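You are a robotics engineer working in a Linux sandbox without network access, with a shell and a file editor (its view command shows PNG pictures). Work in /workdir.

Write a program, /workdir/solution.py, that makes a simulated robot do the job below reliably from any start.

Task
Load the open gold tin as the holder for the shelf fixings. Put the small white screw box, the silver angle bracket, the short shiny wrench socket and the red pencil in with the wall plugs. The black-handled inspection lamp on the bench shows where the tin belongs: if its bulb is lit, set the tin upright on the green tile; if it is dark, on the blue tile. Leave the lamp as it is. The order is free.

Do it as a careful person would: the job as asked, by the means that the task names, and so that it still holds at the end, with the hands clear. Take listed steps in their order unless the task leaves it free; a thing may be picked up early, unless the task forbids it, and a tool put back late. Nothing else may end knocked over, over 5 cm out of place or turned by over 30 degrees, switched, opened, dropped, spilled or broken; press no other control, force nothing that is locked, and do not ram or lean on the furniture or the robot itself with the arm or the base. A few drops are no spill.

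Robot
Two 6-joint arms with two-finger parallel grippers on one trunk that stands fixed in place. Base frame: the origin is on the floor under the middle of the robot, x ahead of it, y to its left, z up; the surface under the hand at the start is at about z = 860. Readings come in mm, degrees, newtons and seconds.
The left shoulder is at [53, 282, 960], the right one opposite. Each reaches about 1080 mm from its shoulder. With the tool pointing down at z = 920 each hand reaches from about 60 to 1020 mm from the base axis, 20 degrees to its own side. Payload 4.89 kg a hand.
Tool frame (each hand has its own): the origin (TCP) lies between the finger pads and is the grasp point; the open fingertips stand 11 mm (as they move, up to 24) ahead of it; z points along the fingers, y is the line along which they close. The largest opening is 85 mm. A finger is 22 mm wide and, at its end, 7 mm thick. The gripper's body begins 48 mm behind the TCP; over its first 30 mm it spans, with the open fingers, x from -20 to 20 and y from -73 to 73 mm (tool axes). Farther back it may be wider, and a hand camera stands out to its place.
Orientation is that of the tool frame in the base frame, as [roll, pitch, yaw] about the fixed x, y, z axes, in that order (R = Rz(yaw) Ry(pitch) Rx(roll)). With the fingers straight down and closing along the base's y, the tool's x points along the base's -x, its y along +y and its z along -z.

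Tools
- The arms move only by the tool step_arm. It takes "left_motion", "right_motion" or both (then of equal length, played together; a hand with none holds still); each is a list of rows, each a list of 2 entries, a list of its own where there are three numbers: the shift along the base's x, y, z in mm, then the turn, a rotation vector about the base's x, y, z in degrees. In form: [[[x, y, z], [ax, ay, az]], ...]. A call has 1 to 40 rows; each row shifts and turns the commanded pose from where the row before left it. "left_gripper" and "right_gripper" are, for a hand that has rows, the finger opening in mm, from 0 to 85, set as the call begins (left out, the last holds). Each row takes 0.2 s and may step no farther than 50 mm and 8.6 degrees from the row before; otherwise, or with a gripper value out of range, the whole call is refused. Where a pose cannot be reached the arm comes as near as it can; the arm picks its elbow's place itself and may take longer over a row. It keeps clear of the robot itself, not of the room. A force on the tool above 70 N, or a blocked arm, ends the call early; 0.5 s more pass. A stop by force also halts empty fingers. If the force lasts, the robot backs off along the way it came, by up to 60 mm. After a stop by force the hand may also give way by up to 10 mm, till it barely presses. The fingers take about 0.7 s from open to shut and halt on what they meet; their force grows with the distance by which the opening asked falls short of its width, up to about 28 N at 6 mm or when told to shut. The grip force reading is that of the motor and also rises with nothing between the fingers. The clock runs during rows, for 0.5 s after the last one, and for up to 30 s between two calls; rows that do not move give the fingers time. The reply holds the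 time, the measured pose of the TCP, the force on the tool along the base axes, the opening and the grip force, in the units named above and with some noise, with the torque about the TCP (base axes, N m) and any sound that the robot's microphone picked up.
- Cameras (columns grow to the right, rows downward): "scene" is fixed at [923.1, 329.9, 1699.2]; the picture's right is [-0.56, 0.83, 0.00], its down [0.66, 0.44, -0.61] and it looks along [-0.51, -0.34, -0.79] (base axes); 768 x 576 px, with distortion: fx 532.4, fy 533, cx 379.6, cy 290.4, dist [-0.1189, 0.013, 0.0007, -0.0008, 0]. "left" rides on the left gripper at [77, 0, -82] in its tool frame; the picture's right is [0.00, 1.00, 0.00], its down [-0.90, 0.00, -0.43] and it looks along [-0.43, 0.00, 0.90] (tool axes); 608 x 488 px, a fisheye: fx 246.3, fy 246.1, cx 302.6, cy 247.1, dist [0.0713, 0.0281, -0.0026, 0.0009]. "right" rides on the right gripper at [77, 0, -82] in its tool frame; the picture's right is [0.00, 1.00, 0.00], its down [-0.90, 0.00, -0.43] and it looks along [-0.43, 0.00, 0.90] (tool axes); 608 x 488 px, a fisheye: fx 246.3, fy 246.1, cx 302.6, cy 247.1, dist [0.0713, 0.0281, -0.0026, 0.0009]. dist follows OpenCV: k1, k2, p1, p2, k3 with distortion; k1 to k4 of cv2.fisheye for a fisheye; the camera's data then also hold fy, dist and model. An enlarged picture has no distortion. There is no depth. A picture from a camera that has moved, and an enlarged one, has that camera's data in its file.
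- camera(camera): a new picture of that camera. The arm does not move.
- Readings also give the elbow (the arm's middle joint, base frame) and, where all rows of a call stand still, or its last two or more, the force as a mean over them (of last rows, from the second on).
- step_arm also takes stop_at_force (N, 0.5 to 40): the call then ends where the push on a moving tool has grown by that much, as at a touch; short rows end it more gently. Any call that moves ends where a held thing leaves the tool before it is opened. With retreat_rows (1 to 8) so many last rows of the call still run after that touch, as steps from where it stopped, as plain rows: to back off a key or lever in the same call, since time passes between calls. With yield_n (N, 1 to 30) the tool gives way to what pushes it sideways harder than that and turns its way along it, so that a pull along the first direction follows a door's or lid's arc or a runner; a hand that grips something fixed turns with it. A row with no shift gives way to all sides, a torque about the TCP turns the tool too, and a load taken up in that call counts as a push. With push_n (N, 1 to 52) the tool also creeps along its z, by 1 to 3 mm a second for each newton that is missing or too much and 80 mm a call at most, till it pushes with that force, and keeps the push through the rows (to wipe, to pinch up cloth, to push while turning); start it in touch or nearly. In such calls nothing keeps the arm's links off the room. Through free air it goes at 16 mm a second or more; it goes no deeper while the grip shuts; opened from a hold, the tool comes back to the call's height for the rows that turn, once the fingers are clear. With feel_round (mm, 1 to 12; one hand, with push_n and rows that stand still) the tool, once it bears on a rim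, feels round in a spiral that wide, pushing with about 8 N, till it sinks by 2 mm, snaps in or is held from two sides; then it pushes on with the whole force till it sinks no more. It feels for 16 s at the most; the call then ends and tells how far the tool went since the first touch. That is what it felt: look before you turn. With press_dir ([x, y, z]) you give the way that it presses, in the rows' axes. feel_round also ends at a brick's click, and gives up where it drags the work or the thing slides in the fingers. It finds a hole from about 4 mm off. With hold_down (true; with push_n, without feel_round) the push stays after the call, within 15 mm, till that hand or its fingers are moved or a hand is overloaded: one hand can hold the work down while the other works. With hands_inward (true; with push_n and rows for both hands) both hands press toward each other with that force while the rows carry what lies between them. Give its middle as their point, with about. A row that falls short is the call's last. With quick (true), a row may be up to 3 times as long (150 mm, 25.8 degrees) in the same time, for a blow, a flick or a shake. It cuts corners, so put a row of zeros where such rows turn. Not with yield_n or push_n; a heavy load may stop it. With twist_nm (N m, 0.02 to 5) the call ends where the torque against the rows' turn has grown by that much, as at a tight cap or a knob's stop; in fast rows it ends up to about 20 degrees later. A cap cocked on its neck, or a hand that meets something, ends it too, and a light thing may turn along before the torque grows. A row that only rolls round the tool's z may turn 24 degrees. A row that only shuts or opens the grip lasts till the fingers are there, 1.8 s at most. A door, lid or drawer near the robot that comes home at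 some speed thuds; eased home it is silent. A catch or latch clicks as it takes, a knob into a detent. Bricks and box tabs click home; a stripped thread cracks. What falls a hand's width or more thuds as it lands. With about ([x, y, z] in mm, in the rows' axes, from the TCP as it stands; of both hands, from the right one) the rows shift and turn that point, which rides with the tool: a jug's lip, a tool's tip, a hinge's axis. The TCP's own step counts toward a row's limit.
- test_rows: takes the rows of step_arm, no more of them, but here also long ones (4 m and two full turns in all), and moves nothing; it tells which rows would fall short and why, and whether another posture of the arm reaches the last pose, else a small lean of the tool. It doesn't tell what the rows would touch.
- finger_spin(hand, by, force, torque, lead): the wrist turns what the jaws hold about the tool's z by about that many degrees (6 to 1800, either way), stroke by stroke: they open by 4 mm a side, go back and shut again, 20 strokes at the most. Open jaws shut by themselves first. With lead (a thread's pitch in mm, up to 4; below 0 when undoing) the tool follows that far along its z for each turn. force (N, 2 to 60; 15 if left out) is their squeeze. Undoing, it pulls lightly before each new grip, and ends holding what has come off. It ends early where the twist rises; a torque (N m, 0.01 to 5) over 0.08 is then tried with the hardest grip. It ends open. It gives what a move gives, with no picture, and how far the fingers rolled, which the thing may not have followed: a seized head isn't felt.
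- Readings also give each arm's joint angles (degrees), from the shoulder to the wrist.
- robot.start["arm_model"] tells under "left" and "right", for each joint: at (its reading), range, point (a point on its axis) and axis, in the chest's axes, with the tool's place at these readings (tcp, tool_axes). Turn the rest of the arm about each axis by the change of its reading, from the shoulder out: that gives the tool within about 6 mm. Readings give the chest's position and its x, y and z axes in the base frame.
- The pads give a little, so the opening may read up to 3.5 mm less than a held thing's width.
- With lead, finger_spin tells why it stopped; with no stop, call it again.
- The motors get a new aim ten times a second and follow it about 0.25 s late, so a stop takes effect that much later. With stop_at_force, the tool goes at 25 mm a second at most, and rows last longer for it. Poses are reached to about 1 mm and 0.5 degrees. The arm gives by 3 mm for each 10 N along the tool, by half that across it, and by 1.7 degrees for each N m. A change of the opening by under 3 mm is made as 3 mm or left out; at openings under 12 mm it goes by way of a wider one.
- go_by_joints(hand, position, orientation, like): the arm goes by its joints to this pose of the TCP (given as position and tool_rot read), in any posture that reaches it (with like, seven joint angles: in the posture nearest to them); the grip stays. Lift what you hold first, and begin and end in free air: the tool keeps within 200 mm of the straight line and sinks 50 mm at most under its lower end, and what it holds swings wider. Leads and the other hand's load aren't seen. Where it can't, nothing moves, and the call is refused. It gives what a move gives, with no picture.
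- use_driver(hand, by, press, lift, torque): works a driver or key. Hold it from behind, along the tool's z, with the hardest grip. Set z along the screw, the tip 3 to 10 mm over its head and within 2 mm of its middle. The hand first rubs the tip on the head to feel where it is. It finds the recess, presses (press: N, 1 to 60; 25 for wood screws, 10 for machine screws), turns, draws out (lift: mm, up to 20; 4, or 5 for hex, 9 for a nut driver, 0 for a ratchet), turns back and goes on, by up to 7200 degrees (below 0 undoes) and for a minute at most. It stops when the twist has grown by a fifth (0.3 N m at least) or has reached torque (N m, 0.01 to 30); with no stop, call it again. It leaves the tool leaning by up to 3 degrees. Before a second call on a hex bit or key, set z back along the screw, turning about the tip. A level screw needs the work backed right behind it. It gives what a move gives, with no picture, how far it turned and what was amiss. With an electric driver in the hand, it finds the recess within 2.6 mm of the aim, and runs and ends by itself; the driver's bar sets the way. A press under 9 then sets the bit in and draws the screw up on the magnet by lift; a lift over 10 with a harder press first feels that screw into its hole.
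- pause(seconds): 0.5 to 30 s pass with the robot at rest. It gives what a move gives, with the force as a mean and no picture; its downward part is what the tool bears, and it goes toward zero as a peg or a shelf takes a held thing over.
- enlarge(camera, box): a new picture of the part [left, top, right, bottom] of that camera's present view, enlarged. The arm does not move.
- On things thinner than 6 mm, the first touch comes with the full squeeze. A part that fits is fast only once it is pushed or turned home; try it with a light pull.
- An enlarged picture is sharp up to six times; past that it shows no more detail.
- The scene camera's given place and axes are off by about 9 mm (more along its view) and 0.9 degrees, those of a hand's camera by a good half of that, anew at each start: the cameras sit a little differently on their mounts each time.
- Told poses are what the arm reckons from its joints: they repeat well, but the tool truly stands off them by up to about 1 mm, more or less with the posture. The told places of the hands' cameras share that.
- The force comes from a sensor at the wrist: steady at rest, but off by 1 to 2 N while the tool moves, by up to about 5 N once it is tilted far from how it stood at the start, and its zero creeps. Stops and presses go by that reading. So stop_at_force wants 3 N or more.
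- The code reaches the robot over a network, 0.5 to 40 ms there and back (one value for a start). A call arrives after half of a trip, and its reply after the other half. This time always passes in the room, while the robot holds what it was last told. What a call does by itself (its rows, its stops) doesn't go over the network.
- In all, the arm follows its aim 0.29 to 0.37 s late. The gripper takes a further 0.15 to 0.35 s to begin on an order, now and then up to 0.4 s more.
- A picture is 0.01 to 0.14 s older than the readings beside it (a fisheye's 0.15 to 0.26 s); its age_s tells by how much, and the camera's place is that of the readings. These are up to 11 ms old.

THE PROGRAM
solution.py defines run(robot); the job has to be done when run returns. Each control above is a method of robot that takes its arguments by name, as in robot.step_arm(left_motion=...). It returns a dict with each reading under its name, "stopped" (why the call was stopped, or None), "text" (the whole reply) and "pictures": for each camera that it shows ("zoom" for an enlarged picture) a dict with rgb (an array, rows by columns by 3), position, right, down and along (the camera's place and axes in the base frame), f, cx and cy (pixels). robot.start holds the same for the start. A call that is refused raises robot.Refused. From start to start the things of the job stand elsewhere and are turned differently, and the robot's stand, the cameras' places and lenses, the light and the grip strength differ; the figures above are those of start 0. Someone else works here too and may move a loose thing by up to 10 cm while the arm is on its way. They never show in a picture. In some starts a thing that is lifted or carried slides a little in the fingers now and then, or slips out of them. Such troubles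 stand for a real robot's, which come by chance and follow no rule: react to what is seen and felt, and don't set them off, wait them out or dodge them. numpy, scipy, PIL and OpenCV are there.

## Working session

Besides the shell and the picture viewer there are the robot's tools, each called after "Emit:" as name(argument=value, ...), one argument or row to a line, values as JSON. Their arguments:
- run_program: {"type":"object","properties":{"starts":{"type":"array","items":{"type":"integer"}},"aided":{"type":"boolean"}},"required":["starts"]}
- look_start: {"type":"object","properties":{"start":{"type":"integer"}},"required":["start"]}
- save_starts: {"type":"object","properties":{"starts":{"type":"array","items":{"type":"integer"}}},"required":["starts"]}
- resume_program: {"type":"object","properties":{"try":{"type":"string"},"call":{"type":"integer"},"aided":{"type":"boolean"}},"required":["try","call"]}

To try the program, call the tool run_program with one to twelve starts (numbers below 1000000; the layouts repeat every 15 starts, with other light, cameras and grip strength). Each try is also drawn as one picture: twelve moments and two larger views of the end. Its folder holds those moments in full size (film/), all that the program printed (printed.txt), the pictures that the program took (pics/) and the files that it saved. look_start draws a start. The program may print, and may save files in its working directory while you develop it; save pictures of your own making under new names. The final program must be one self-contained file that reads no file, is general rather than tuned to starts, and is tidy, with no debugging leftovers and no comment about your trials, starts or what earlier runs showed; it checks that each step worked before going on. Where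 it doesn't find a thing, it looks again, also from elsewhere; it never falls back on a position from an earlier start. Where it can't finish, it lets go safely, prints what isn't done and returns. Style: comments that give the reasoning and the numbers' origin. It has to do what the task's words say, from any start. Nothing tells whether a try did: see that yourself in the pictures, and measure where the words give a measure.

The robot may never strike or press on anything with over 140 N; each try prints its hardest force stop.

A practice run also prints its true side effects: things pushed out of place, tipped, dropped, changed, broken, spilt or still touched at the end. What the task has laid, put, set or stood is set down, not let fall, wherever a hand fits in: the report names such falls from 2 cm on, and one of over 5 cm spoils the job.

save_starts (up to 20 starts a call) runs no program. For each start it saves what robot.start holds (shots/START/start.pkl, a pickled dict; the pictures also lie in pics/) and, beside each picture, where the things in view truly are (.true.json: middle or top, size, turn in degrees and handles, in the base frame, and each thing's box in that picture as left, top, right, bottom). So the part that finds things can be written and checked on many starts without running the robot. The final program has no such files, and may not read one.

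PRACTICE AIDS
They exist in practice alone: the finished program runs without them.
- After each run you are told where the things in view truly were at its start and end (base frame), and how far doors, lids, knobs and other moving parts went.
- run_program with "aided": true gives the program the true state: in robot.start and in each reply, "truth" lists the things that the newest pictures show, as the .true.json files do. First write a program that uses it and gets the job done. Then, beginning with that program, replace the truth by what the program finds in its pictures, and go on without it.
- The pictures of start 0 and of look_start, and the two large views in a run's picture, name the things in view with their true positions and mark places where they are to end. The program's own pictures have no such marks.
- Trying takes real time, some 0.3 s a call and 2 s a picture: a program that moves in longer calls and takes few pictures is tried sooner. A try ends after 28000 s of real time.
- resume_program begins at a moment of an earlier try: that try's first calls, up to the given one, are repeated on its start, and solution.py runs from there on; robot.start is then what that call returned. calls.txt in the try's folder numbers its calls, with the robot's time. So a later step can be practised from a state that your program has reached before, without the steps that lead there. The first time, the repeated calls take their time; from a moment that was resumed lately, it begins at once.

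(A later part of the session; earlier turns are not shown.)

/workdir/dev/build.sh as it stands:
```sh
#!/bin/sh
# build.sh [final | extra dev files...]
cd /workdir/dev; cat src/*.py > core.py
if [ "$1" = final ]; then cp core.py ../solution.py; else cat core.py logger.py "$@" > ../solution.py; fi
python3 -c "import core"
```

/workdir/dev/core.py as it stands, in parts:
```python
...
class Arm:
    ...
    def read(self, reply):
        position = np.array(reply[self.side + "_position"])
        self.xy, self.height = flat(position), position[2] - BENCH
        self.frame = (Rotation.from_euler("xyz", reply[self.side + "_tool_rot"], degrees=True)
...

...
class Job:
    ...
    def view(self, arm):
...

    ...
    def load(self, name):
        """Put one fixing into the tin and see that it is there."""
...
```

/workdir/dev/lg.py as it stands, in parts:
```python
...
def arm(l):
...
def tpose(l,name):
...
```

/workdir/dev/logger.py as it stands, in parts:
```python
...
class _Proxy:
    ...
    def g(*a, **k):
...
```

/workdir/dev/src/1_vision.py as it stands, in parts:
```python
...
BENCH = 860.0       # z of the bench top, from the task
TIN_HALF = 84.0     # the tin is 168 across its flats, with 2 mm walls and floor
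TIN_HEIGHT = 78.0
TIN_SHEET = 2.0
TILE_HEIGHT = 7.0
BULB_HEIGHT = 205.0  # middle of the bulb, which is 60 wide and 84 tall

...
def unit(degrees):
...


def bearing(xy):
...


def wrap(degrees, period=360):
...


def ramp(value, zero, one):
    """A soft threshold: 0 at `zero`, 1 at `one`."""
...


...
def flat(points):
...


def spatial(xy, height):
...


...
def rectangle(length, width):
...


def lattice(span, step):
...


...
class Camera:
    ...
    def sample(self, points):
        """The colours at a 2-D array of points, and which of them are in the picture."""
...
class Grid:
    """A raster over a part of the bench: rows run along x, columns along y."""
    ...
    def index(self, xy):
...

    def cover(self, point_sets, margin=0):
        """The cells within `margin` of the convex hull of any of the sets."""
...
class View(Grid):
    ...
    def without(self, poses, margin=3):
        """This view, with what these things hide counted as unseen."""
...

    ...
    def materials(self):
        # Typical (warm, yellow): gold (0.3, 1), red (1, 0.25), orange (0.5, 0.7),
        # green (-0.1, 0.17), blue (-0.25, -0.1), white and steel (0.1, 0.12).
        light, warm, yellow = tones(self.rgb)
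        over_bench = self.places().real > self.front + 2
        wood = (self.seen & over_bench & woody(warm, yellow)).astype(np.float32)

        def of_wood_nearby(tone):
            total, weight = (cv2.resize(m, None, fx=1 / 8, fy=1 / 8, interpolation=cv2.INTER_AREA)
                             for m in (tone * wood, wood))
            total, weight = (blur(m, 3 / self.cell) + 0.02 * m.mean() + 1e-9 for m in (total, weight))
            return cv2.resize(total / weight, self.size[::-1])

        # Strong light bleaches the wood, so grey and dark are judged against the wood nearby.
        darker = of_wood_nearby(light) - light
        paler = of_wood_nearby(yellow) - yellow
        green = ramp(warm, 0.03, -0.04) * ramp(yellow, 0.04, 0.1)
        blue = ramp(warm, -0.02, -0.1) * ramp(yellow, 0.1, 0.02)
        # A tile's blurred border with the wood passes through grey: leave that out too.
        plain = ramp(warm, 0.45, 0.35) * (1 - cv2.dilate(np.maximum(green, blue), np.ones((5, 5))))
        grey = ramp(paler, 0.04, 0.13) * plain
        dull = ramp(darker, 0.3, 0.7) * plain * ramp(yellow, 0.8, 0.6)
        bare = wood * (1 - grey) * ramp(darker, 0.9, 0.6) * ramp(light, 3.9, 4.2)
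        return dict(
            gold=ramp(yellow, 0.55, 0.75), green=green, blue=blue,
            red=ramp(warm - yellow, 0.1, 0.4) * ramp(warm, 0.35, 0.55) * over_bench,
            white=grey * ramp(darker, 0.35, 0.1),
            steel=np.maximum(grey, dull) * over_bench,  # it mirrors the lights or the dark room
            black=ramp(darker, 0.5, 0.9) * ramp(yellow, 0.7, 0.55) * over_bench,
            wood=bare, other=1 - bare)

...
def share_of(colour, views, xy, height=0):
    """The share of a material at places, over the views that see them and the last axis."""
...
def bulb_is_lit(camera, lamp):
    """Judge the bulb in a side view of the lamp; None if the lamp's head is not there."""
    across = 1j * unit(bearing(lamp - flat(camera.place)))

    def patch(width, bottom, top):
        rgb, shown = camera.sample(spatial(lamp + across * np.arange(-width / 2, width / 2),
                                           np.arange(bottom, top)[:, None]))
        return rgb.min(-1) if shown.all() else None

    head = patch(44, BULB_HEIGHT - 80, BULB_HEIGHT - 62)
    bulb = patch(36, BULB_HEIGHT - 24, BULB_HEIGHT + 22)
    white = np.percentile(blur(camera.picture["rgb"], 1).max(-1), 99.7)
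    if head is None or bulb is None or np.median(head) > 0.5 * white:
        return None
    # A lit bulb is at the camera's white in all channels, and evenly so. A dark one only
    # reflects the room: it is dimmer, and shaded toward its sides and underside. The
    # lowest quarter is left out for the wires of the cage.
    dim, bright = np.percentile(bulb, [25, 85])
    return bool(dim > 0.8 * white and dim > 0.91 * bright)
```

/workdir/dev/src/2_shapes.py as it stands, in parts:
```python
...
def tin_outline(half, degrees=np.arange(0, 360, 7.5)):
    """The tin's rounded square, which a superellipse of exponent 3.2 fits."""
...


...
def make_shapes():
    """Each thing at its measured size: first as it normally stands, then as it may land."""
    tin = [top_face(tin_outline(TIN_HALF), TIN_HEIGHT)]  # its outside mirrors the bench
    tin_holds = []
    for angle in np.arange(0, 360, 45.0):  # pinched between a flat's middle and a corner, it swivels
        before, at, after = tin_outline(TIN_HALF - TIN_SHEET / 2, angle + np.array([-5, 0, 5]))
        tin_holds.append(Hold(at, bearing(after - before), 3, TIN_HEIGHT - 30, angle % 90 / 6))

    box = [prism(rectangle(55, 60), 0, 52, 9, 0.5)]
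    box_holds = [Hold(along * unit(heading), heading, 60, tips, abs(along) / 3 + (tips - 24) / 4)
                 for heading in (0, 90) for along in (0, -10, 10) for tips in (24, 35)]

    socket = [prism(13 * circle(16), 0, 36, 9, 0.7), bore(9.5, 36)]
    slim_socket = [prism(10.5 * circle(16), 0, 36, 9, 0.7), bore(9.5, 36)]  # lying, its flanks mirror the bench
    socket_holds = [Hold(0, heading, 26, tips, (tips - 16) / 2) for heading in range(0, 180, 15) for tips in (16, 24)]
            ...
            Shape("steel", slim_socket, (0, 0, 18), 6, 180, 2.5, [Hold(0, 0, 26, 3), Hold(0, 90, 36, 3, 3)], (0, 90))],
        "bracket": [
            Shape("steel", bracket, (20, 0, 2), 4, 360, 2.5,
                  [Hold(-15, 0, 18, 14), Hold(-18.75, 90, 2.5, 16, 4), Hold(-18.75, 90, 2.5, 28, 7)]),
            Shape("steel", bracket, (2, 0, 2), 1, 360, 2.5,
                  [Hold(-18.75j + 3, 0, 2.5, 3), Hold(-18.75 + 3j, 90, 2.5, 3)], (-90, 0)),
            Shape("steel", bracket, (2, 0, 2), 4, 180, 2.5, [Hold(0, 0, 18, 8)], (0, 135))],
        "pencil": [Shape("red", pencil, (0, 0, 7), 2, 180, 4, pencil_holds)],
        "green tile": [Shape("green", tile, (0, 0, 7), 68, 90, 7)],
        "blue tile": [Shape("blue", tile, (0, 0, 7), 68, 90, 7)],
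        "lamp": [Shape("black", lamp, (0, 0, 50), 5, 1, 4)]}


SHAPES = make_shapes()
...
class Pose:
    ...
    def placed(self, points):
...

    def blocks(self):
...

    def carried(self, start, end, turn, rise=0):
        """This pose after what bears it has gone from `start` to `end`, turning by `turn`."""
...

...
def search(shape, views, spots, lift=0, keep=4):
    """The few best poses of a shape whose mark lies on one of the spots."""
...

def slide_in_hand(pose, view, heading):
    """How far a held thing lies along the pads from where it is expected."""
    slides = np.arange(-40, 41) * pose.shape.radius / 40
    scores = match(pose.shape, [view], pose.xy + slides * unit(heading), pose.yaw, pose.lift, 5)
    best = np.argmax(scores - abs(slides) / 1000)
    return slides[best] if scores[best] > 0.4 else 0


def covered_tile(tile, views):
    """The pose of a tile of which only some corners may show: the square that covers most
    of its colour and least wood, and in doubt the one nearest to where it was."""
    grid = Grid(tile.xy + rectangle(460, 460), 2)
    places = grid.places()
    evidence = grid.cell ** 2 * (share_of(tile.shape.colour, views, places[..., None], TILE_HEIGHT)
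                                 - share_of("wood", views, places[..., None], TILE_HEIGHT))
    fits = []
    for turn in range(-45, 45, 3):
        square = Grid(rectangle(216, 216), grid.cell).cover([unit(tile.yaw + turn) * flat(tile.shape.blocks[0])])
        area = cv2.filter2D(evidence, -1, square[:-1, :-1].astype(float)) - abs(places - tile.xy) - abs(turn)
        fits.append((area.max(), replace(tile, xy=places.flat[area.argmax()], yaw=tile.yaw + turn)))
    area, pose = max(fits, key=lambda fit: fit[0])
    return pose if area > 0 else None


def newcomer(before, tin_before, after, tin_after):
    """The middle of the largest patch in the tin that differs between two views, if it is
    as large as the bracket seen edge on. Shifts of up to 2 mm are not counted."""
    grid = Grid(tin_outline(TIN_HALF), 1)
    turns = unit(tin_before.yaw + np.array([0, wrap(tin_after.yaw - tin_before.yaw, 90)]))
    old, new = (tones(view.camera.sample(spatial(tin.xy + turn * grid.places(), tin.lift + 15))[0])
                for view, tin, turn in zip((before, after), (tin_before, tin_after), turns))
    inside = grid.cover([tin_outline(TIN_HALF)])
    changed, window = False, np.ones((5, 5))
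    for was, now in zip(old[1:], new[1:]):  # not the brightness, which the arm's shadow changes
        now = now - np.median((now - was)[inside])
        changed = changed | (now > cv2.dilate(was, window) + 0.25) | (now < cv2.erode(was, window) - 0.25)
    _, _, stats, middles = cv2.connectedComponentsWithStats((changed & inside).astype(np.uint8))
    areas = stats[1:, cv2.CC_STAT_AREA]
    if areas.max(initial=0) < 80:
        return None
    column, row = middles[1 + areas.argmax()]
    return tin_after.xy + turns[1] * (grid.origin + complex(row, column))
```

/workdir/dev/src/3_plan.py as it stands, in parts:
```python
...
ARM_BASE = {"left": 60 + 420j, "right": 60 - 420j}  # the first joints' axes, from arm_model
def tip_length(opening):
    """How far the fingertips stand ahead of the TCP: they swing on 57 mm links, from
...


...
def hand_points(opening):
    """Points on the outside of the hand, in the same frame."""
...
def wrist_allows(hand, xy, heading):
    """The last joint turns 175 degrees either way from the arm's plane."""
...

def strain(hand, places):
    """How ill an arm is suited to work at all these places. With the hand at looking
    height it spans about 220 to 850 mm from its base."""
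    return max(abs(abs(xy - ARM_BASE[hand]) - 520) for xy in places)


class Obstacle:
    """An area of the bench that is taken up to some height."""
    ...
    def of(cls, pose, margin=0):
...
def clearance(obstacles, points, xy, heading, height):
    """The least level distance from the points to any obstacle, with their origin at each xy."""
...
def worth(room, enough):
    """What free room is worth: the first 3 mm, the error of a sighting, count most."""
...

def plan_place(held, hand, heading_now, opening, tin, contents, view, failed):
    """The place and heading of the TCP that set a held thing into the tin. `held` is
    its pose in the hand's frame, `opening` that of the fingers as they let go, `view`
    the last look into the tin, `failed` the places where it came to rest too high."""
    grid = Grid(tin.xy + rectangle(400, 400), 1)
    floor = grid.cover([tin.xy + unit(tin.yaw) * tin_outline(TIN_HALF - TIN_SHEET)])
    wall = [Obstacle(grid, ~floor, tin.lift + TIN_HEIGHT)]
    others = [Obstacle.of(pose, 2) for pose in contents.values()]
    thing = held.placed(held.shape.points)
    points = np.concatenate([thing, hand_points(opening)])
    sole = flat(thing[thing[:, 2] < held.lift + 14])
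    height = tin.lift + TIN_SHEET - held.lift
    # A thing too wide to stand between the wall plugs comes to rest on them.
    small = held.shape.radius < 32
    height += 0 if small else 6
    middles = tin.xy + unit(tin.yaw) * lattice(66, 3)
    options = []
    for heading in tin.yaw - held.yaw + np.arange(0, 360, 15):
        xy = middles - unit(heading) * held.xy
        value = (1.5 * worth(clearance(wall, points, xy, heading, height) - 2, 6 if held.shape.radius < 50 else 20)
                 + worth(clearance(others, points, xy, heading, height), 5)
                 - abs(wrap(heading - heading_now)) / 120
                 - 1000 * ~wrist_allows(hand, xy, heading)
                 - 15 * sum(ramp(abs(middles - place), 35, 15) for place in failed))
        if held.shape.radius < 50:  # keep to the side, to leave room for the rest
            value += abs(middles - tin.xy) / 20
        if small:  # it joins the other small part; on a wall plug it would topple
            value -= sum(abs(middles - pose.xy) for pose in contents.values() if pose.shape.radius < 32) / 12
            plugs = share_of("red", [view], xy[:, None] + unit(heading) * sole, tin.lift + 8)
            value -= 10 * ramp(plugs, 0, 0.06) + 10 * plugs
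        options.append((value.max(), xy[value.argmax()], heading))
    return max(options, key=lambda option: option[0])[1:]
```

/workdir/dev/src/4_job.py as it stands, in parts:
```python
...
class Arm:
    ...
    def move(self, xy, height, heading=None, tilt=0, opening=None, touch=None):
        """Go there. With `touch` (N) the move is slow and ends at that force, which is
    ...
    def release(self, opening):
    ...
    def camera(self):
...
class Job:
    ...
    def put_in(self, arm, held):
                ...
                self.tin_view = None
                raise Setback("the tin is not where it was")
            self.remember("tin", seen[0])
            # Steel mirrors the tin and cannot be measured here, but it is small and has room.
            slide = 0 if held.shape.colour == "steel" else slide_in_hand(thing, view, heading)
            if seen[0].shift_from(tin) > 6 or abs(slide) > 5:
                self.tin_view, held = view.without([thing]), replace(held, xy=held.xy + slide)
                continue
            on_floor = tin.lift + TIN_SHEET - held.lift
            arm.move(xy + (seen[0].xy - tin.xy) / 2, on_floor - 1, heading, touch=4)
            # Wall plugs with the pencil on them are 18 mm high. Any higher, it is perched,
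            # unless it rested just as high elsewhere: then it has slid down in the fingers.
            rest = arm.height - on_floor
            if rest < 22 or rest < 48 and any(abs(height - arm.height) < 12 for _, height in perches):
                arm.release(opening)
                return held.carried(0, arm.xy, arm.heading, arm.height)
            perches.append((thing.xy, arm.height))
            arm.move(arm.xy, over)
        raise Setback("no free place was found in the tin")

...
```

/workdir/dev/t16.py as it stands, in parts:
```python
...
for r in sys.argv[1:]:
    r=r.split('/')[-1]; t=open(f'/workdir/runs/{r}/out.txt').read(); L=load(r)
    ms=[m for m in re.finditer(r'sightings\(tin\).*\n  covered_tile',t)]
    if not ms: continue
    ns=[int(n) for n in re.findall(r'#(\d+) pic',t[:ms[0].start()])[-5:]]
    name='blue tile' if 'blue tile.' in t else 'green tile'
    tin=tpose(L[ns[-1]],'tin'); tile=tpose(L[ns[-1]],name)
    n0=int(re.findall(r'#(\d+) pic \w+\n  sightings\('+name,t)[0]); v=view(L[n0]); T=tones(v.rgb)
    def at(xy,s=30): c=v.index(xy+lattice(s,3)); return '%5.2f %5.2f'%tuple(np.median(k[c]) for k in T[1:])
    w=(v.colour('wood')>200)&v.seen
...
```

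```bash
cd /workdir/dev; cp core.py core_old.py; python3 - <<'E'
import re
p='src/1_vision.py'; s=open(p).read()
old=s[s.index("        # Strong light bleaches the wood, so grey and dark"):s.index("        grey = ramp(paler, 0.04, 0.13) * plain")]
new='''        # Light and colour cast vary, so faint colours are judged against the wood nearby.
        darker = of_wood_nearby(light) - light
        cooler = of_wood_nearby(warm) - warm
        paler = of_wood_nearby(yellow) - yellow
        glazed = ramp(cooler, 0.18, 0.26) * ramp(warm, 0.02, -0.03)
        # A tile's blurred border with the wood passes through grey: leave that out too.
        plain = ramp(warm, 0.45, 0.35) * (1 - cv2.dilate(glazed, np.ones((5, 5))))
'''
s=s.replace(old,new)
s=s.replace('''            gold=ramp(yellow, 0.55, 0.75), green=green, blue=blue,
''','''            gold=ramp(yellow, 0.55, 0.75),
            green=glazed * ramp(paler, 0.4, 0.32) * over_bench,
            blue=glazed * ramp(paler, 0.32, 0.4) * over_bench,
''')
s=s.replace("green (-0.1, 0.17), blue (-0.25, -0.1)","green (-0.15, 0.2), blue (-0.25, -0.1)")
s=s.replace("dim > 0.8 * white and dim > 0.91 * bright","dim > 0.84 * white and dim > 0.93 * bright")
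open(p,'w').write(s)

p='src/2_shapes.py'; s=open(p).read()
old=s[s.index("def covered_tile"):s.index("def newcomer")]
new='''def covered_tile(tile, views):
    """The pose of a tile of which only some corners show: the square that covers most of
    its colour and least wood, and in doubt the one nearest to where it was. Even a tin
    that stands square on it leaves 350 mm2 of the corners free."""
    grid = Grid(tile.xy + rectangle(460, 460), 2)
    places = grid.places()
    glaze, wood = (grid.cell ** 2 * share_of(colour, views, places[..., None], TILE_HEIGHT)
                   for colour in (tile.shape.colour, "wood"))
    shift = abs(places - tile.xy)
    fits = []
    for turn in range(-45, 45, 3):
        # Its outline is known to about 3 mm: wood that near to it does not count.
        whole, inner = (Grid(rectangle(216, 216), grid.cell).cover([unit(tile.yaw + turn) * rectangle(side, side)])
                        [:-1, :-1].astype(float) for side in (150, 142))
        area = (cv2.filter2D(glaze, -1, whole) - cv2.filter2D(wood, -1, inner) - shift - abs(turn)) * (shift < 115)
        fits.append((area.max(), replace(tile, xy=places.flat[area.argmax()], yaw=tile.yaw + turn)))
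    area, pose = max(fits, key=lambda fit: fit[0])
    return pose if area > 60 else None


'''
s=s.replace(old,new).replace("\n\n\n\ndef slide_in_hand","\n\n\ndef slide_in_hand")
open(p,'w').write(s)
E
./build.sh
cat > t17.py <<'E'
from lg import *
import re, core
for r in sys.argv[1:]:
    r=r.split('/')[-1]; t=open(f'/workdir/runs/{r}/out.txt').read(); L=load(r)
    name='blue tile' if 'blue tile.' in t else 'green tile'
    out=r[:].ljust(12)
    m=re.search(r'#(\d+) pic \w+\n  covered_tile',t)
    if m:
        l=L[int(m.group(1))]; tin=tpose(l,'tin'); tile=tpose(l,name)
        v=view(l).without([replace(tin,lift=10),replace(tin,lift=45)])
        ps=search(tile.shape,[v],tile.xy+lattice(130,10),keep=3)
        c=v.index(tile.xy+unit(tile.yaw)*lattice(72,6))
        out+=' enroute seen %.2f '%v.seen[c].mean()+' '.join('E%.0f s%.2f'%(abs(p.xy-tile.xy),p.score) for p in ps)
        p=covered_tile(tile,[v]); out+=' cov '+('None' if p is None else '%.0f'%abs(p.xy-tile.xy))
        p=covered_tile(replace(tile,xy=tile.xy+70j),[v]); out+=' '+('None' if p is None else '%.0f'%abs(p.xy-tile.xy))
    ms=[m for m in re.finditer(r'sightings\(tin\).*\n  covered_tile',t)]
    if ms:
        ns=[int(n) for n in re.findall(r'#(\d+) pic',t[:ms[0].start()])[-5:]]
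        tin=tpose(L[ns[-1]],'tin'); tile=tpose(L[ns[-1]],name)
        V=[view(L[n]).without([tin],0) for n in ns[:4]]
        out+=' | verify'
        for d in (0,60,-70j):
            p=covered_tile(replace(tile,xy=tile.xy+d),V); out+=' '+('None' if p is None else '%.0f'%abs(p.xy-tile.xy))
    print(out)
E
python3 t17.py ../runs/006* ../runs/007* ../runs/008* ../runs/009* ../runs/010*
```

```text
006_start0  
007_start3   enroute seen 0.72 E1 s0.94 E29 s0.53 E39 s0.53 cov 0 0 | verify 0 2 0
007_start4   enroute seen 0.34 E1 s0.57 E21 s0.37 E1 s0.57 cov 0 0 | verify 0 0 0
007_start7   enroute seen 0.47 E2 s0.68 E46 s0.33 E2 s0.68 cov 0 2 | verify 0 2 2
007_start9   enroute seen 0.95 E1 s0.97 E0 s0.97 E34 s0.57 cov 0 0 | verify 0 0 0
008_start7   enroute seen 0.67 E1 s0.70 E1 s0.70 E1 s0.70 cov 0 0 | verify 0 2 2
009_start1   enroute seen 0.96 E1 s0.83 E1 s0.83 E1 s0.90 cov 0 0 | verify 0 0 2
009_start13  enroute seen 0.54 E1 s0.48 E1 s0.48 E60 s0.34 cov 0 2 | verify 0 2 0
009_start6   enroute seen 0.60 E0 s0.65 E31 s0.33 E20 s0.31 cov 0 2 | verify 0 0 0
010_start10  enroute seen 0.71 E1 s0.60 E24 s0.33 E19 s0.31 cov 0 2 | verify 0 0 0
010_start11  enroute seen 0.54 E1 s0.68 E24 s0.40 E24 s0.39 cov 0 0 | verify 0 0 2
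010_start12  enroute seen 0.97 E1 s0.98 E1 s0.98 E27 s0.47 cov 0 0 | verify 0 0 0
010_start14  enroute seen 0.98 E1 s0.88 E20 s0.55 E19 s0.55 cov 0 2 | verify 0 0 0
010_start2   enroute seen 0.01 E26 s0.04 cov None None
010_start5   enroute seen 0.34 E0 s0.59 E28 s0.34 E1 s0.59 cov 0 0 | verify 0 0 0
010_start8   enroute seen 0.69 E2 s0.89 E2 s0.89 E31 s0.52 cov 0 2 | verify 0 0 2
```

```bash
cd /workdir/dev; for s in 5 10; do echo == $s; awk '/sightings\(screw box\)/{c++} c>=2' ../runs/010_start$s/out.txt | cut -c1-200 | head -42; done; grep -n "socket\|could not" ../runs/010_start11/out.txt | cut -c1-200 | head -20
```

```text
== 5
  sightings(screw box) -> [<screw box 488,-15 y57 l0 s0.94 E0.4/-0/t0>] 0s
    #84 pic zoom
  sightings(screw box) -> [<screw box 489,-14 y57 l0 s0.98 E1.0/-0/t0>] 0s
  plan_grasp(<screw box 489,-14 y57 l0 s0.98 E1.0/-0/t0>) -> G(489,-14 h57 z43 o84) 0s
    #85 161s r 489.1,-14.4 z150.3 h57 F[0.0, -0.1, -0.7] w84.8 g0   
    #86 164s r 489.0,-14.3 z114.7 h56 F[0.1, -0.3, -0.1] w84.8 g0   
    #87 pic right
  refine in reach_down <screw box 488,-14 y57 l0 s0.87 E1.3/0/t0> shift 1.5
    #88 164s r 488.9,-14.3 z114.7 h56 F[0.0, -0.1, -0.3] w84.8 g0   
    #89 168s r 489.1,-14.1 z44.2 h57 F[-0.1, 0.3, -0.5] w84.8 g0   
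    #90 170s r 489.0,-14.1 z44.3 h57 F[-0.1, 0.0, -0.4] w60.0 g28   
    #91 172s r 488.8,-14.1 z156.5 h57 F[0.4, 0.2, -2.8] w60.0 g28   screw [-1, -1, -18] y57 t0
  plan_place(<screw box 0,0 y0 l-44 s0.98 E488.2/-57/t0>) -> [306,-37 109.2] 0s
    #92 175s r 305.5,-36.1 z157.1 h109 F[0.4, 0.2, -3.0] w60.0 g28   screw [0, -1, -18] y109 t0
    #93 pic right
  sightings(tin) -> [<tin 319,-78 y2 l0 s0.80 E1.7/-1/t0>] 0s
  slide_in_hand(<screw box 306,-36 y109 l113 s0.98 E2.0/0/t0>) -> -1.0 0s
    #94 179s r 306.2,-37.2 z84.1 h109 F[0.4, 0.2, -2.7] w60.0 g28 TOUCH  screw [1, -1, -18] y109 t0
    #95 181s r 305.8,-37.5 z157.4 h109 F[0.4, -0.1, -3.3] w60.0 g28   screw [0, -2, -18] y109 t0
  plan_place(<screw box 0,0 y0 l-44 s0.98 E308.5/71/t0>) -> [367,-67 181.7] 0s
    #96 184s r 367.2,-66.6 z156.9 h-178 F[-0.2, 0.4, -2.6] w60.0 g28   screw [2, 1, -18] y-178 t0
    #97 pic right
  sightings(tin) -> [<tin 319,-80 y94 l0 s0.66 E2.8/1/t0>] 0s
  slide_in_hand(<screw box 367,-67 y-178 l113 s0.98 E1.9/-0/t0>) -> -2.0 0s
    #98 187s r 367.4,-67.1 z122.0 h-178 F[0.1, -0.3, -3.4] w60.0 g28 TOUCH  screw [2, 0, -18] y-178 t1
    #99 188s r 367.1,-67.5 z157.2 h-178 F[-0.1, -0.1, -3.4] w60.0 g28   screw [2, 0, -18] y-178 t1
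  plan_place(<screw box 0,0 y0 l-44 s0.98 E375.0/-2/t1>) -> [301,-39 108.7] 0s
    #100 191s r 300.8,-38.2 z157.6 h109 F[0.4, 0.1, -2.9] w60.0 g28   screw [0, -1, -19] y108 t0
    #101 pic right
  sightings(tin) -> [<tin 320,-78 y3 l0 s0.79 E1.4/-0/t0>] 0s
  slide_in_hand(<screw box 301,-38 y109 l113 s0.98 E0.8/1/t0>) -> -1.0 0s
    #102 196s r 301.7,-38.0 z84.2 h109 F[0.4, 0.0, -2.9] w60.0 g28 TOUCH  screw [0, -2, -18] y108 t1
    #103 197s r 301.7,-37.9 z84.2 h109 F[0.2, -0.2, -0.5] w68.5 g0   
    #104 198s r 301.0,-38.6 z184.6 h109 F[-0.2, 0.3, -0.8] w68.5 g0   
    #105 202s r 400.6,-479.6 z290.3 h0 F[0.2, 0.1, -0.7] w68.5 g0   
    #106 206s l 396.3,-77.8 z185.8 h0 F[-1.2, 0.0, -0.3] w84.8 g0   
    #107 pic left
  sightings(tin) -> [<tin 321,-78 y4 l0 s0.82 E0.4/1/t0>] 0s
  newcomer(.) -> 299,-31 0s
    #108 210s l 400.8,480.7 z289.5 h0 F[-0.5, -0.2, 0.0] w84.8 g0   
    #109 212s r 566.4,-270.0 z185.0 h0 F[0.0, 0.1, -0.4] w85.2 g0   
    #110 pic right
== 10
  sightings(screw box) -> [<screw box 310,78 y25 l0 s0.86 E0.6/-0/t0>] 0s
    #84 pic zoom
  sightings(screw box) -> [<screw box 310,78 y25 l0 s0.98 E0.6/-0/t0>] 0s
  plan_grasp(<screw box 310,78 y25 l0 s0.98 E0.6/-0/t0>) -> G(310,78 h25 z54 o84) 0s
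    #85 164s r 311.0,77.4 z150.1 h25 F[-0.4, 0.0, 0.9] w84.8 g0   
    #86 167s r 310.0,79.3 z114.3 h24 F[0.1, 0.1, 0.8] w84.8 g0   
    #87 pic right
  refine in reach_down <screw box 311,78 y25 l0 s0.87 E0.9/-0/t0> shift 0.4
    #88 168s r 310.0,79.3 z114.3 h24 F[0.0, 0.2, 1.0] w84.8 g0   
    #89 171s r 310.8,78.6 z54.4 h24 F[-0.4, 0.2, 1.0] w84.8 g0   
    #90 173s r 310.9,78.5 z54.6 h24 F[-0.1, 0.0, 1.1] w60.0 g35   
    #91 175s r 310.6,78.5 z156.9 h24 F[-0.2, 0.2, -2.1] w60.0 g36   screw [-1, 0, -29] y-155 t0
  plan_place(<screw box 0,0 y0 l-55 s0.98 E319.7/-25/t0>) -> [434,14 347.8] 0s
    #92 177s r 434.4,13.7 z158.0 h-12 F[-0.7, 0.0, -1.5] w60.0 g35   screw [0, 0, -32] y168 t1
    #93 pic right
  sightings(tin) -> [<tin 480,13 y-12 l0 s0.64 E0.1/-0/t0>] 0s
  slide_in_hand(<screw box 434,14 y-12 l103 s0.98 E0.5/0/t1>) -> -2.0 0s
    #94 180s r 434.5,13.7 z98.5 h-12 F[-0.5, -0.2, -0.7] w60.0 g36 TOUCH  screw [0, 0, -32] y168 t0
    #95 182s r 434.4,13.8 z157.3 h-12 F[-0.5, 0.0, -2.1] w60.0 g36   screw [-1, 0, -32] y168 t0
  plan_place(<screw box 0,0 y0 l-55 s0.98 E433.2/12/t0>) -> [466,59 272.7] 0s
    #96 185s r 465.7,59.4 z157.5 h-87 F[-1.1, -0.1, -2.0] w60.0 g36   screw [-1, 1, -32] y93 t0
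    #97 pic right
  sightings(tin) -> [<tin 479,14 y76 l0 s0.63 E1.2/-2/t0>] 0s
  slide_in_hand(<screw box 466,59 y-87 l103 s0.98 E0.9/-0/t0>) -> -2.0 0s
    #98 187s r 465.4,59.3 z136.4 h-87 F[-0.6, 0.1, -1.7] w60.0 g36 TOUCH  screw [0, 1, -32] y93 t0
    #99 189s r 465.3,59.2 z157.1 h-87 F[0.1, 0.0, -2.2] w60.0 g36   screw [0, 1, -32] y93 t0
  plan_place(<screw box 0,0 y0 l-55 s0.98 E468.9/87/t0>) -> [433,16 345.6] 0s
    #100 192s r 433.1,15.9 z156.9 h-14 F[-0.6, 0.3, -1.9] w60.0 g36   screw [-1, 0, -32] y166 t0
    #101 pic right
  sightings(tin) -> [<tin 479,14 y-13 l0 s0.64 E1.5/-1/t0>] 0s
  slide_in_hand(<screw box 433,16 y-15 l102 s0.98 E1.1/-0/t0>) -> -2.0 0s
    #102 194s r 433.4,15.6 z136.4 h-14 F[-0.7, 0.0, -1.5] w60.0 g36 TOUCH  screw [-1, 0, -32] y166 t0
    #103 195s r 433.4,15.8 z157.0 h-14 F[-0.6, 0.1, -1.9] w60.0 g36   screw [-1, 0, -32] y166 t0
  plan_place(<screw box 0,0 y0 l-55 s0.98 E432.3/14/t0>) -> [465,60 271.5] 0s
    #104 198s r 465.6,59.9 z157.4 h-88 F[-0.8, 0.2, -2.2] w60.0 g35   screw [-1, 1, -32] y92 t0
    #105 pic right
  sightings(tin) -> [<tin 479,13 y77 l0 s0.66 E0.9/-1/t0>] 0s
  slide_in_hand(<screw box 466,60 y-88 l103 s0.98 E1.3/-0/t0>) -> -1.0 0s
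    #106 200s r 465.5,60.1 z136.4 h-88 F[-0.9, -0.4, -0.4] w60.0 g35 TOUCH  screw [0, 1, -32] y92 t0
    #107 201s r 464.7,59.8 z157.3 h-88 F[-0.8, 0.3, -2.2] w60.0 g35   screw [0, 1, -32] y92 t0
  plan_place(<screw box 0,0 y0 l-55 s0.98 E469.0/88/t0>) -> [436,-1 182.2] 0s
    #108 210s r 435.5,-3.1 z157.1 h-178 F[0.0, 0.2, -2.3] w60.0 g36   screw [2, 0, -32] y2 t0
29:  sightings(socket) -> [<socket 274,335 y-11 l0 s0.54 E1.0/-0/t0>] 0s
76:  sightings(socket) -> [] 0s
100:  sightings(socket) -> [<socket 277,335 y7 l0 s0.73 E2.0/-0/t0>] 0s
102:  sightings(socket) -> [<socket 276,335 y-1 l0 s0.74 E1.4/-0/t0>] 0s
103:  plan_grasp(<socket 276,335 y-1 l0 s0.74 E1.4/-0/t0>) -> G(276,335 h-1 z40 o50) 0s
107:  refine in reach_down <socket 278,334 y9 l0 s0.70 E2.6/-0/t0> shift 1.4
110:socket: the right arm could not get there.
114:  sightings(socket) -> [<socket 278,335 y-15 l0 s0.75 E2.5/-0/t0>] 0s
116:  sightings(socket) -> [<socket 276,336 y-3 l0 s0.72 E1.2/0/t0>] 0s
117:  plan_grasp(<socket 276,336 y-3 l0 s0.72 E1.2/0/t0>) -> G(276,336 h177 z40 o50) 0s
121:  refine in reach_down <socket 274,335 y10 l0 s0.63 E0.6/0/t0> shift 1.9
125:    #81 154s r 276.5,335.8 z145.3 h177 F[-0.4, 0.0, -0.6] w26.0 g21   socket[-2, 0, -22] y134 t1
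126:  plan_place(<socket 0,0 y-180 l-40 s0.72 E434.2/0/t1>) -> [447,21 266.6] 0s
127:    #82 162s r 446.6,21.0 z145.6 h-93 F[-0.1, 0.1, 0.0] w25.2 g21   socket[-1, 0, -23] y-126 t0
130:    #84 168s r 447.3,21.5 z51.0 h-93 F[-0.1, 0.0, 1.6] w25.2 g20 TOUCH  socket[0, 0, -22] y-125 t2
131:    #85 169s r 447.3,21.5 z51.1 h-93 F[-0.4, 0.1, 1.2] w34.4 g0   socket[446, 4, 876] y-180 t90
167:    #109 220s r 460.0,20.5 z185.0 h102 F[0.2, 0.9, 0.4] w68.9 g0   screw [466, 29, 902] y-75 t34 socket[438, 7, 876] y-173 t90
```

```bash
cd /workdir; python3 - <<'E'
import json,glob
d=json.load(open(glob.glob(f'shots/10/pics/*scene*.true.json')[0]))
L=d if isinstance(d,list) else d.get('things',d)
for t in L: print(t['name'],t.get('size'),t.get('centre'),t.get('yaw'))
E
cd dev; python3 lg.py 010_start10 3 1 93 97 101; sed -n '/#108/,$p' ../runs/010_start10/out.txt | cut -c1-180 | head -12; grep -n "plan_place\|TOUCH\|newcomer" ../runs/010_start10/out.txt | cut -c1-180 | head -10
```

```text
screw box [55.0, 60.0, 52.0] [310.0, 78.0, 886.0] -155.0
toffee tin [168.0, 168.0, 78.0] [481.0, 15.0, 899.0] -12.0
angle bracket [40.0, 18.0, 40.0] [396.0, -127.0, 880.0] 53.0
20 mm wrench socket [26.0, 26.0, 36.0] [458.0, 226.0, 878.0] -19.0
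carpenter's pencil [150.0, 14.0, 7.0] [726.0, 295.0, 863.0] -94.0
wall tile [150.0, 150.0, 7.0] [331.0, -278.0, 863.0] -61.0
inspection lamp [86.0, 82.0, 258.0] [820.0, -240.0, 989.0] 180.0
stud finder button None [592.0, 290.0, 891.0] None
wall plug [36.0, 11.0, 8.0] [497.0, -7.0, 868.0] -74.0
wall plug [36.0, 11.0, 8.0] [518.0, -1.0, 868.0] -74.0
wall plug [36.0, 11.0, 8.0] [476.0, -13.0, 868.0] -74.0
wall plug [36.0, 11.0, 8.0] [455.0, -19.0, 868.0] -74.0
thread tape [52.0, 52.0, 15.0] [690.0, -220.0, 868.0] 180.0
stud finder [74.0, 110.0, 28.0] [600.0, 290.0, 874.0] -90.0
damp meter button None [592.0, 390.0, 891.0] None
wall plug [36.0, 11.0, 8.0] [483.0, 41.0, 868.0] -74.0
    #108 210s r 435.5,-3.1 z157.1 h-178 F[0.0, 0.2, -2.3] w60.0 g36   screw [2, 0, -32] y2 t0
    #109 pic right
  sightings(tin) -> [<tin 478,13 y79 l0 s0.83 E2.0/1/t0>] 0s
  slide_in_hand(<screw box 436,-3 y-178 l102 s0.98 E1.5/-0/t0>) -> -2.0 0s
    #110 213s r 435.3,-2.7 z98.4 h-178 F[-0.5, 0.0, -1.5] w60.0 g36 TOUCH  screw [1, 0, -32] y2 t0
    #111 215s r 435.3,-2.6 z98.4 h-178 F[-0.6, 0.1, 0.7] w68.3 g0   
    #112 216s r 435.2,-2.7 z184.8 h-178 F[-0.3, 0.1, -0.5] w68.3 g0   
    #113 222s r 400.6,-479.7 z289.8 h0 F[-0.5, 0.4, 0.6] w68.3 g0   
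    #114 225s l 553.9,12.3 z185.5 h0 F[0.1, 0.3, 0.1] w84.8 g0   
    #115 pic left
  sightings(tin) -> [<tin 480,13 y78 l0 s0.73 E0.4/0/t0>] 0s
  newcomer(.) -> 429,-12 0s
59:  plan_place(<pencil 0,0 y0 l-25 s0.98 E781.8/-85/t0>) -> [480,16 124.0] 0s
64:    #40 81s l 481.0,15.4 z37.9 h124 F[0.1, -0.5, 2.1] w13.9 g36 TOUCH  pencil[1, -1, -23] y-56 t0
70:  newcomer(.) -> 518,-36 0s
87:  plan_place(<bracket 15,-0 y0 l-38 s0.87 E401.6/-54/t3>) -> [522,29 377.7] 0s
91:    #58 117s r 522.4,29.1 z44.2 h18 F[-0.8, 0.2, 0.7] w18.0 g36 TOUCH  bracke[15, 4, -19] y18 t1
98:  newcomer(.) -> 534,33 0s
113:  plan_place(<socket 0,0 y-330 l-40 s0.74 E509.8/0/t0>) -> [431,7 723.6] 0s
117:    #76 150s l 431.3,6.7 z44.2 h4 F[0.3, -0.3, 1.4] w25.2 g35 TOUCH  socket[1, -1, -22] y16 t0
123:  newcomer(.) -> 425,2 0s
139:  plan_place(<screw box 0,0 y0 l-55 s0.98 E319.7/-25/t0>) -> [434,14 347.8] 0s
```

View /workdir/dev/m0.png

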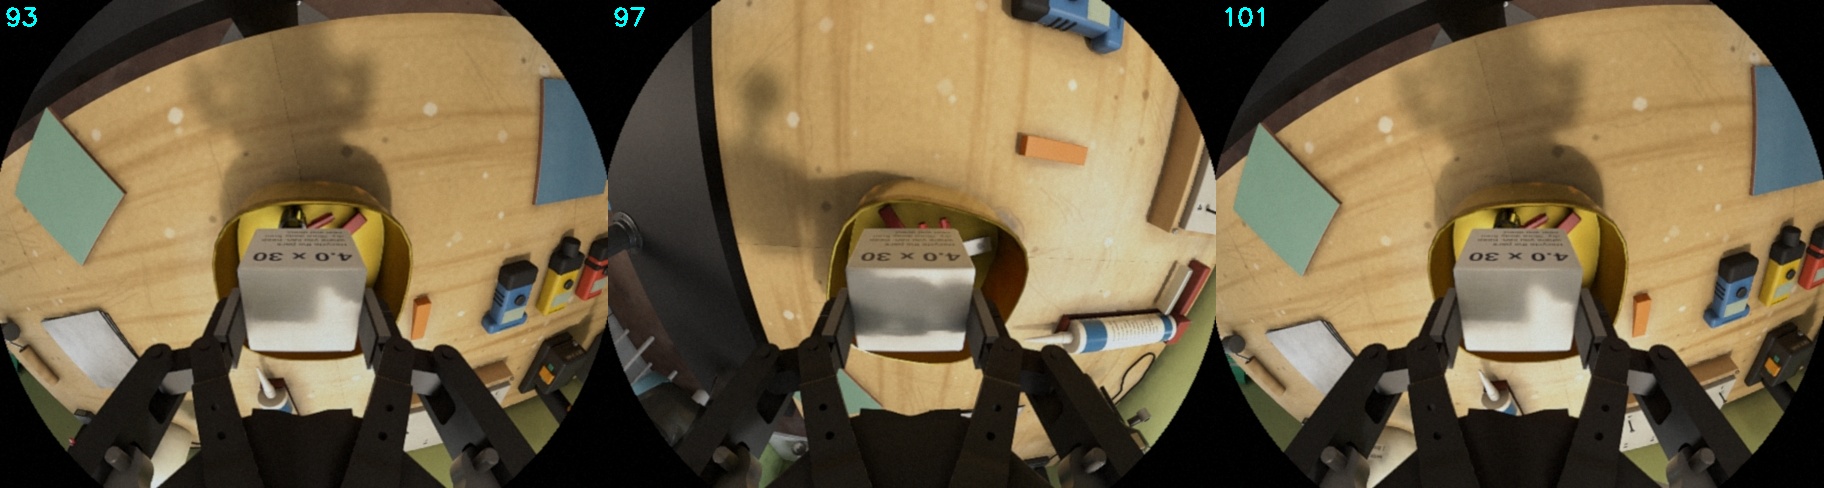

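```bash
cd /workdir/dev; cat > t18.py <<'E'
from lg import *
import re
for r in sys.argv[1:]:
    r=r.split('/')[-1]; t=open(f'/workdir/runs/{r}/out.txt').read(); L=load(r)
    m=re.search(r'w([\d.]+) g[1-9]\d .*? tin\[(-?\d+), (-?\d+), (-?\d+)\] y(-?\d+) t(\d+)',t)
    if m:
        d=complex(int(m[2]),int(m[3]))/unit(int(m[5])); print(r,'pinch w',m[1],'local %.0f,%.0f'%(d.real,d.imag),'tilt',m[6], 'eq half %.1f'%((abs(d.real)**3.2+abs(d.imag)**3.2)**(1/3.2)),end=' | ')
    for m in re.finditer(r'#(\d+) \d+s \w (-?[\d.]+),(-?[\d.]+) z([\d.]+) .*TOUCH .*?(screw |pencil)\[(-?\d+), (-?\d+), (-?\d+)\] y(-?\d+)',t):
        n=int(m[1])-1
        if n not in L: continue
        tin=tpose(L[n],'tin'); xy=complex(float(m[2])+int(m[6]),float(m[3])+int(m[7]))
        sh=rectangle(55,60) if m[5]!='pencil' else rectangle(150,14)
        c=(xy+unit(int(m[9]))*sh-tin.xy)/unit(tin.yaw); h=(abs(c.real)**3.2+abs(c.imag)**3.2)**(1/3.2); k=h.argmax()
        print('%s %.1f@%d b%.0f'%(m[5][0],h[k],abs(wrap(bearing(c[k]),90)),float(m[4])+int(m[8])-(26 if m[5]!='pencil' else 3)),end='; ')
    print()
E
python3 t18.py ../runs/006* ../runs/007* ../runs/008* ../runs/009* ../runs/010*
```

```text
006_start0 pinch w 6.8 local -22,-80 tilt 0 eq half 80.6 | p 67.4@38 b12; s 72.2@18 b11; 
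007_start3 pinch w 4.8 local 81,1 tilt 1 eq half 80.5 | p 67.8@38 b12; s 73.3@23 b11; 
007_start4 pinch w 4.9 local 81,-0 tilt 1 eq half 81.2 | p 74.2@38 b20; s 73.5@19 b11; 
007_start7 pinch w 4.9 local -81,1 tilt 1 eq half 81.0 | s 74.2@26 b11; 
007_start9 pinch w 4.9 local 82,-1 tilt 1 eq half 81.9 | p 75.8@7 b12; s 75.7@24 b11; 
008_start7 pinch w 3.2 local -1,-81 tilt 1 eq half 81.2 | p 67.2@39 b12; s 70.2@20 b11; 
009_start1 pinch w 2.8 local -0,-82 tilt 1 eq half 81.8 | p 72.5@39 b12; s 73.6@24 b11; 
009_start13 pinch w 4.8 local -81,-2 tilt 1 eq half 81.0 | p 67.8@39 b12; s 70.5@20 b11; 
009_start6 pinch w 5.0 local -82,1 tilt 1 eq half 82.0 | p 67.1@38 b12; s 70.9@22 b15; 
010_start10 pinch w 4.8 local -80,-2 tilt 1 eq half 80.4 | p 67.6@38 b12; s 75.1@28 b40; s 77.6@1 b78; s 77.8@25 b78; s 78.0@1 b78; s 74.0@44 b40; 
010_start11 pinch w 4.8 local -82,1 tilt 1 eq half 82.2 | p 67.0@39 b12; s 78.4@5 b28; s 77.6@7 b28; 
010_start12 pinch w 3.2 local 0,81 tilt 2 eq half 81.1 | p 67.7@39 b12; s 73.8@22 b28; s 73.1@22 b28; 
010_start14 pinch w 4.8 local 81,-1 tilt 2 eq half 80.9 | p 66.9@39 b12; s 83.4@11 b78; s 50.0@10 b18; 
010_start2 pinch w 4.8 local -82,-3 tilt 1 eq half 82.0 | p 67.9@39 b12; s 76.5@15 b11; 
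010_start5 pinch w 4.8 local 81,-1 tilt 2 eq half 81.2 | p 67.9@37 b12; s 75.2@7 b40; s 79.3@26 b78; s 73.3@3 b40; 
010_start8 pinch w 3.1 local 1,81 tilt 1 eq half 81.2 | p 66.9@39 b12; s 71.9@21 b11; 
```

```bash
cd /workdir/dev; python3 - <<'E'
p='src/1_vision.py'; s=open(p).read()
s=s.replace('''TIN_HALF = 84.0     # the tin is 168 across its flats, with 2 mm walls and floor
TIN_HEIGHT = 78.0
TIN_SHEET = 2.0
''','''TIN_HALF = 84.0     # the tin is 168 across its flats
TIN_HEIGHT = 78.0
TIN_WALL = 5.0      # as the fingers read it when they pinch it
TIN_FLOOR = 4.0
''')
open(p,'w').write(s)
p='src/2_shapes.py'; s=open(p).read()
s=s.replace("TIN_HALF - TIN_SHEET / 2","TIN_HALF - TIN_WALL / 2").replace("bearing(after - before), 3, TIN_HEIGHT - 30","bearing(after - before), TIN_WALL, TIN_HEIGHT - 30")
open(p,'w').write(s)
p='src/3_plan.py'; s=open(p).read()
old=s[s.index("def plan_place"):]
new='''def plan_place(held, hand, heading_now, opening, tin, contents, view, failed):
    """The place and heading of the TCP that set a held thing into the tin. `held` is
    its pose in the hand's frame, `opening` that of the fingers as they let go, `view`
    the last look into the tin, `failed` the places where it came to rest too high."""
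    grid = Grid(tin.xy + rectangle(400, 400), 1)
    floor = grid.cover([tin.xy + unit(tin.yaw) * tin_outline(TIN_HALF - TIN_WALL - 3)])
    wall = [Obstacle(grid, ~floor, tin.lift + TIN_HEIGHT)]
    pencil = [Obstacle.of(pose, 2) for name, pose in contents.items() if name == "pencil"]
    others = [Obstacle.of(pose, 2) for name, pose in contents.items() if name != "pencil"]
    # Shrunken copies of the outline fill its underside.
    thing = held.placed(np.concatenate([held.shape.points * [k, k, 1] for k in (1, 2 / 3, 1 / 3)]))
    points = np.concatenate([thing, hand_points(opening)])
    sole = flat(thing[thing[:, 2] < held.lift + 14])
    small, long = held.shape.radius < 32, held.shape.radius > 50
    # A thing too wide to stand between the wall plugs comes to rest on them.
    height = tin.lift + TIN_FLOOR - held.lift + (0 if small else 6)
    middles = tin.xy + unit(tin.yaw) * lattice(66, 3)
    options = []
    for heading in tin.yaw - held.yaw + np.arange(0, 360, 15):
        xy = middles - unit(heading) * held.xy
        where = points, xy, heading, height
        value = (1.5 * worth(clearance(wall, *where), 20 if long else 5 if small else 8)
                 + worth(clearance(others, *where), 5 if small else 15)
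                 + (20 if small else 4) * ramp(clearance(pencil, *where), -3, 3)
                 - 25 * sum(ramp(abs(middles - place), 50, 10) for place in failed)
                 - abs(wrap(heading - heading_now)) / 120
                 - 1000 * ~wrist_allows(hand, xy, heading))
        if small:
            # The small parts keep together and to the side, to leave room for the box.
            value += abs(middles - tin.xy) / 20
            value -= sum(abs(middles - pose.xy) for pose in contents.values() if pose.shape.radius < 32) / 8
            # On a wall plug they would topple.
            plugs = share_of("red", [view], xy[:, None] + unit(heading) * sole, tin.lift + 8)
            value -= 10 * ramp(plugs, 0, 0.04) + 10 * plugs
        options.append((value.max(), xy[value.argmax()], heading))
    return max(options, key=lambda option: option[0])[1:]


'''
s=s.replace(old,new)
s=s.replace("""    height it spans about 220 to 850 mm from its base.\"\"\"
    return max(abs(abs(xy - ARM_BASE[hand]) - 520) for xy in places)""","""    height it spans about 220 to 850 mm from its base, and less down at the bench.\"\"\"
    return max(abs(abs(xy - ARM_BASE[hand]) - 480) for xy in places)""")
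open(p,'w').write(s)
p='src/4_job.py'; s=open(p).read()
old=s[s.index("            on_floor = tin.lift + TIN_SHEET"):s.index("                arm.release(opening)\n                return held")]
new='''            on_floor = tin.lift + TIN_FLOOR - held.lift
            arm.move(xy + (seen[0].xy - tin.xy) / 2, on_floor - 3, heading, touch=4)
            # Wall plugs with the pencil on them are 15 mm high. Any higher, it is perched,
            # unless it rested just as high elsewhere: then it has slid down in the fingers.
            rest = arm.height - on_floor
            slid = any(abs(height - arm.height) < 12 and abs(place - thing.xy) > 35 for place, height in perches)
            if rest < (46 if slid else 20):
'''
s=s.replace(old,new)
open(p,'w').write(s)
E
grep -n TIN_SHEET src/*; ./build.sh; sed -n 104,110p ../runs/010_start11/out.txt | cut -c1-250
cat > t19.py <<'E'
from lg import *
import re, time
ims=[]
for r in sys.argv[1:]:
    r=r.split('/')[-1]; t=open(f'/workdir/runs/{r}/out.txt').read(); L=load(r)
    m=re.search(r'#(\d+) pic \w+\n  sightings\(tin\).*\n  newcomer\(.\) -> \d',t)
    if not m: continue
    l=L[int(m[1])]; tin=tpose(l,'tin'); v=view(l); C={'pencil':tpose(l,'pencil')}
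    P=Grid(tin.xy+rectangle(220,220),0.7); im=v.camera.sample(spatial(P.places(),10))[0].copy()
    def dot(xy,c):
        i,j=P.index(xy); im[i,j]=c; im[np.minimum(i+1,im.shape[0]-1),j]=c
    dot(tin.xy+unit(tin.yaw)*tin_outline(78,np.arange(360.)),(255,255,255)); t0=time.time()
    for n,c in (('bracket',(0,255,255)),('socket',(0,0,255)),('screw box',(0,0,0))):
        sh=SHAPES[n][0]; h=sh.holds[0]; held=Pose(sh,-h.at,0,-h.tips-tip_length(h.width)); o=h.width+8
        xy,hd=plan_place(held,'left',0,o,tin,C,v,[]); C[n]=held.carried(0,xy,hd,-held.lift+4)
        for b in C[n].blocks():
            q=(flat(b)-P.origin)/P.cell; cv2.polylines(im,[cv2.convexHull(np.column_stack([q.imag,q.real]).astype(np.int32))],True,c,2)
        hp=hand_points(o); dot(xy+unit(hd)*flat(hp[hp[:,2]-held.lift+4<80]),c)
    cv2.putText(im,r[9:]+' %.1fs'%(time.time()-t0),(3,15),0,0.5,(0,0,0),1); ims.append(im[:315,:315])
while len(ims)%5: ims.append(ims[0]*0)
cv2.imwrite('m0.png',np.vstack([np.hstack(ims[i:i+5]) for i in range(0,len(ims),5)])[...,::-1])
E
python3 t19.py ../runs/006* ../runs/007_start[349] ../runs/008* ../runs/009* ../runs/010*
```

```text
    #66 128s r 276.2,335.1 z151.0 h-1 F[0.3, 0.0, 1.2] w50.1 g0   
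    #67 130s r 276.8,335.3 z115.1 h-1 F[0.5, 0.1, 1.1] w50.1 g0   
    #68 pic right
  refine in reach_down <socket 278,334 y9 l0 s0.70 E2.6/-0/t0> shift 1.4
    #69 131s r 276.7,335.3 z115.2 h-1 F[-0.1, 0.0, 1.4] w50.1 g0   
    #70 133s r 276.9,335.1 z82.9 h-1 F[-0.1, 0.0, 1.2] w50.1 g0   
socket: the right arm could not get there.
```

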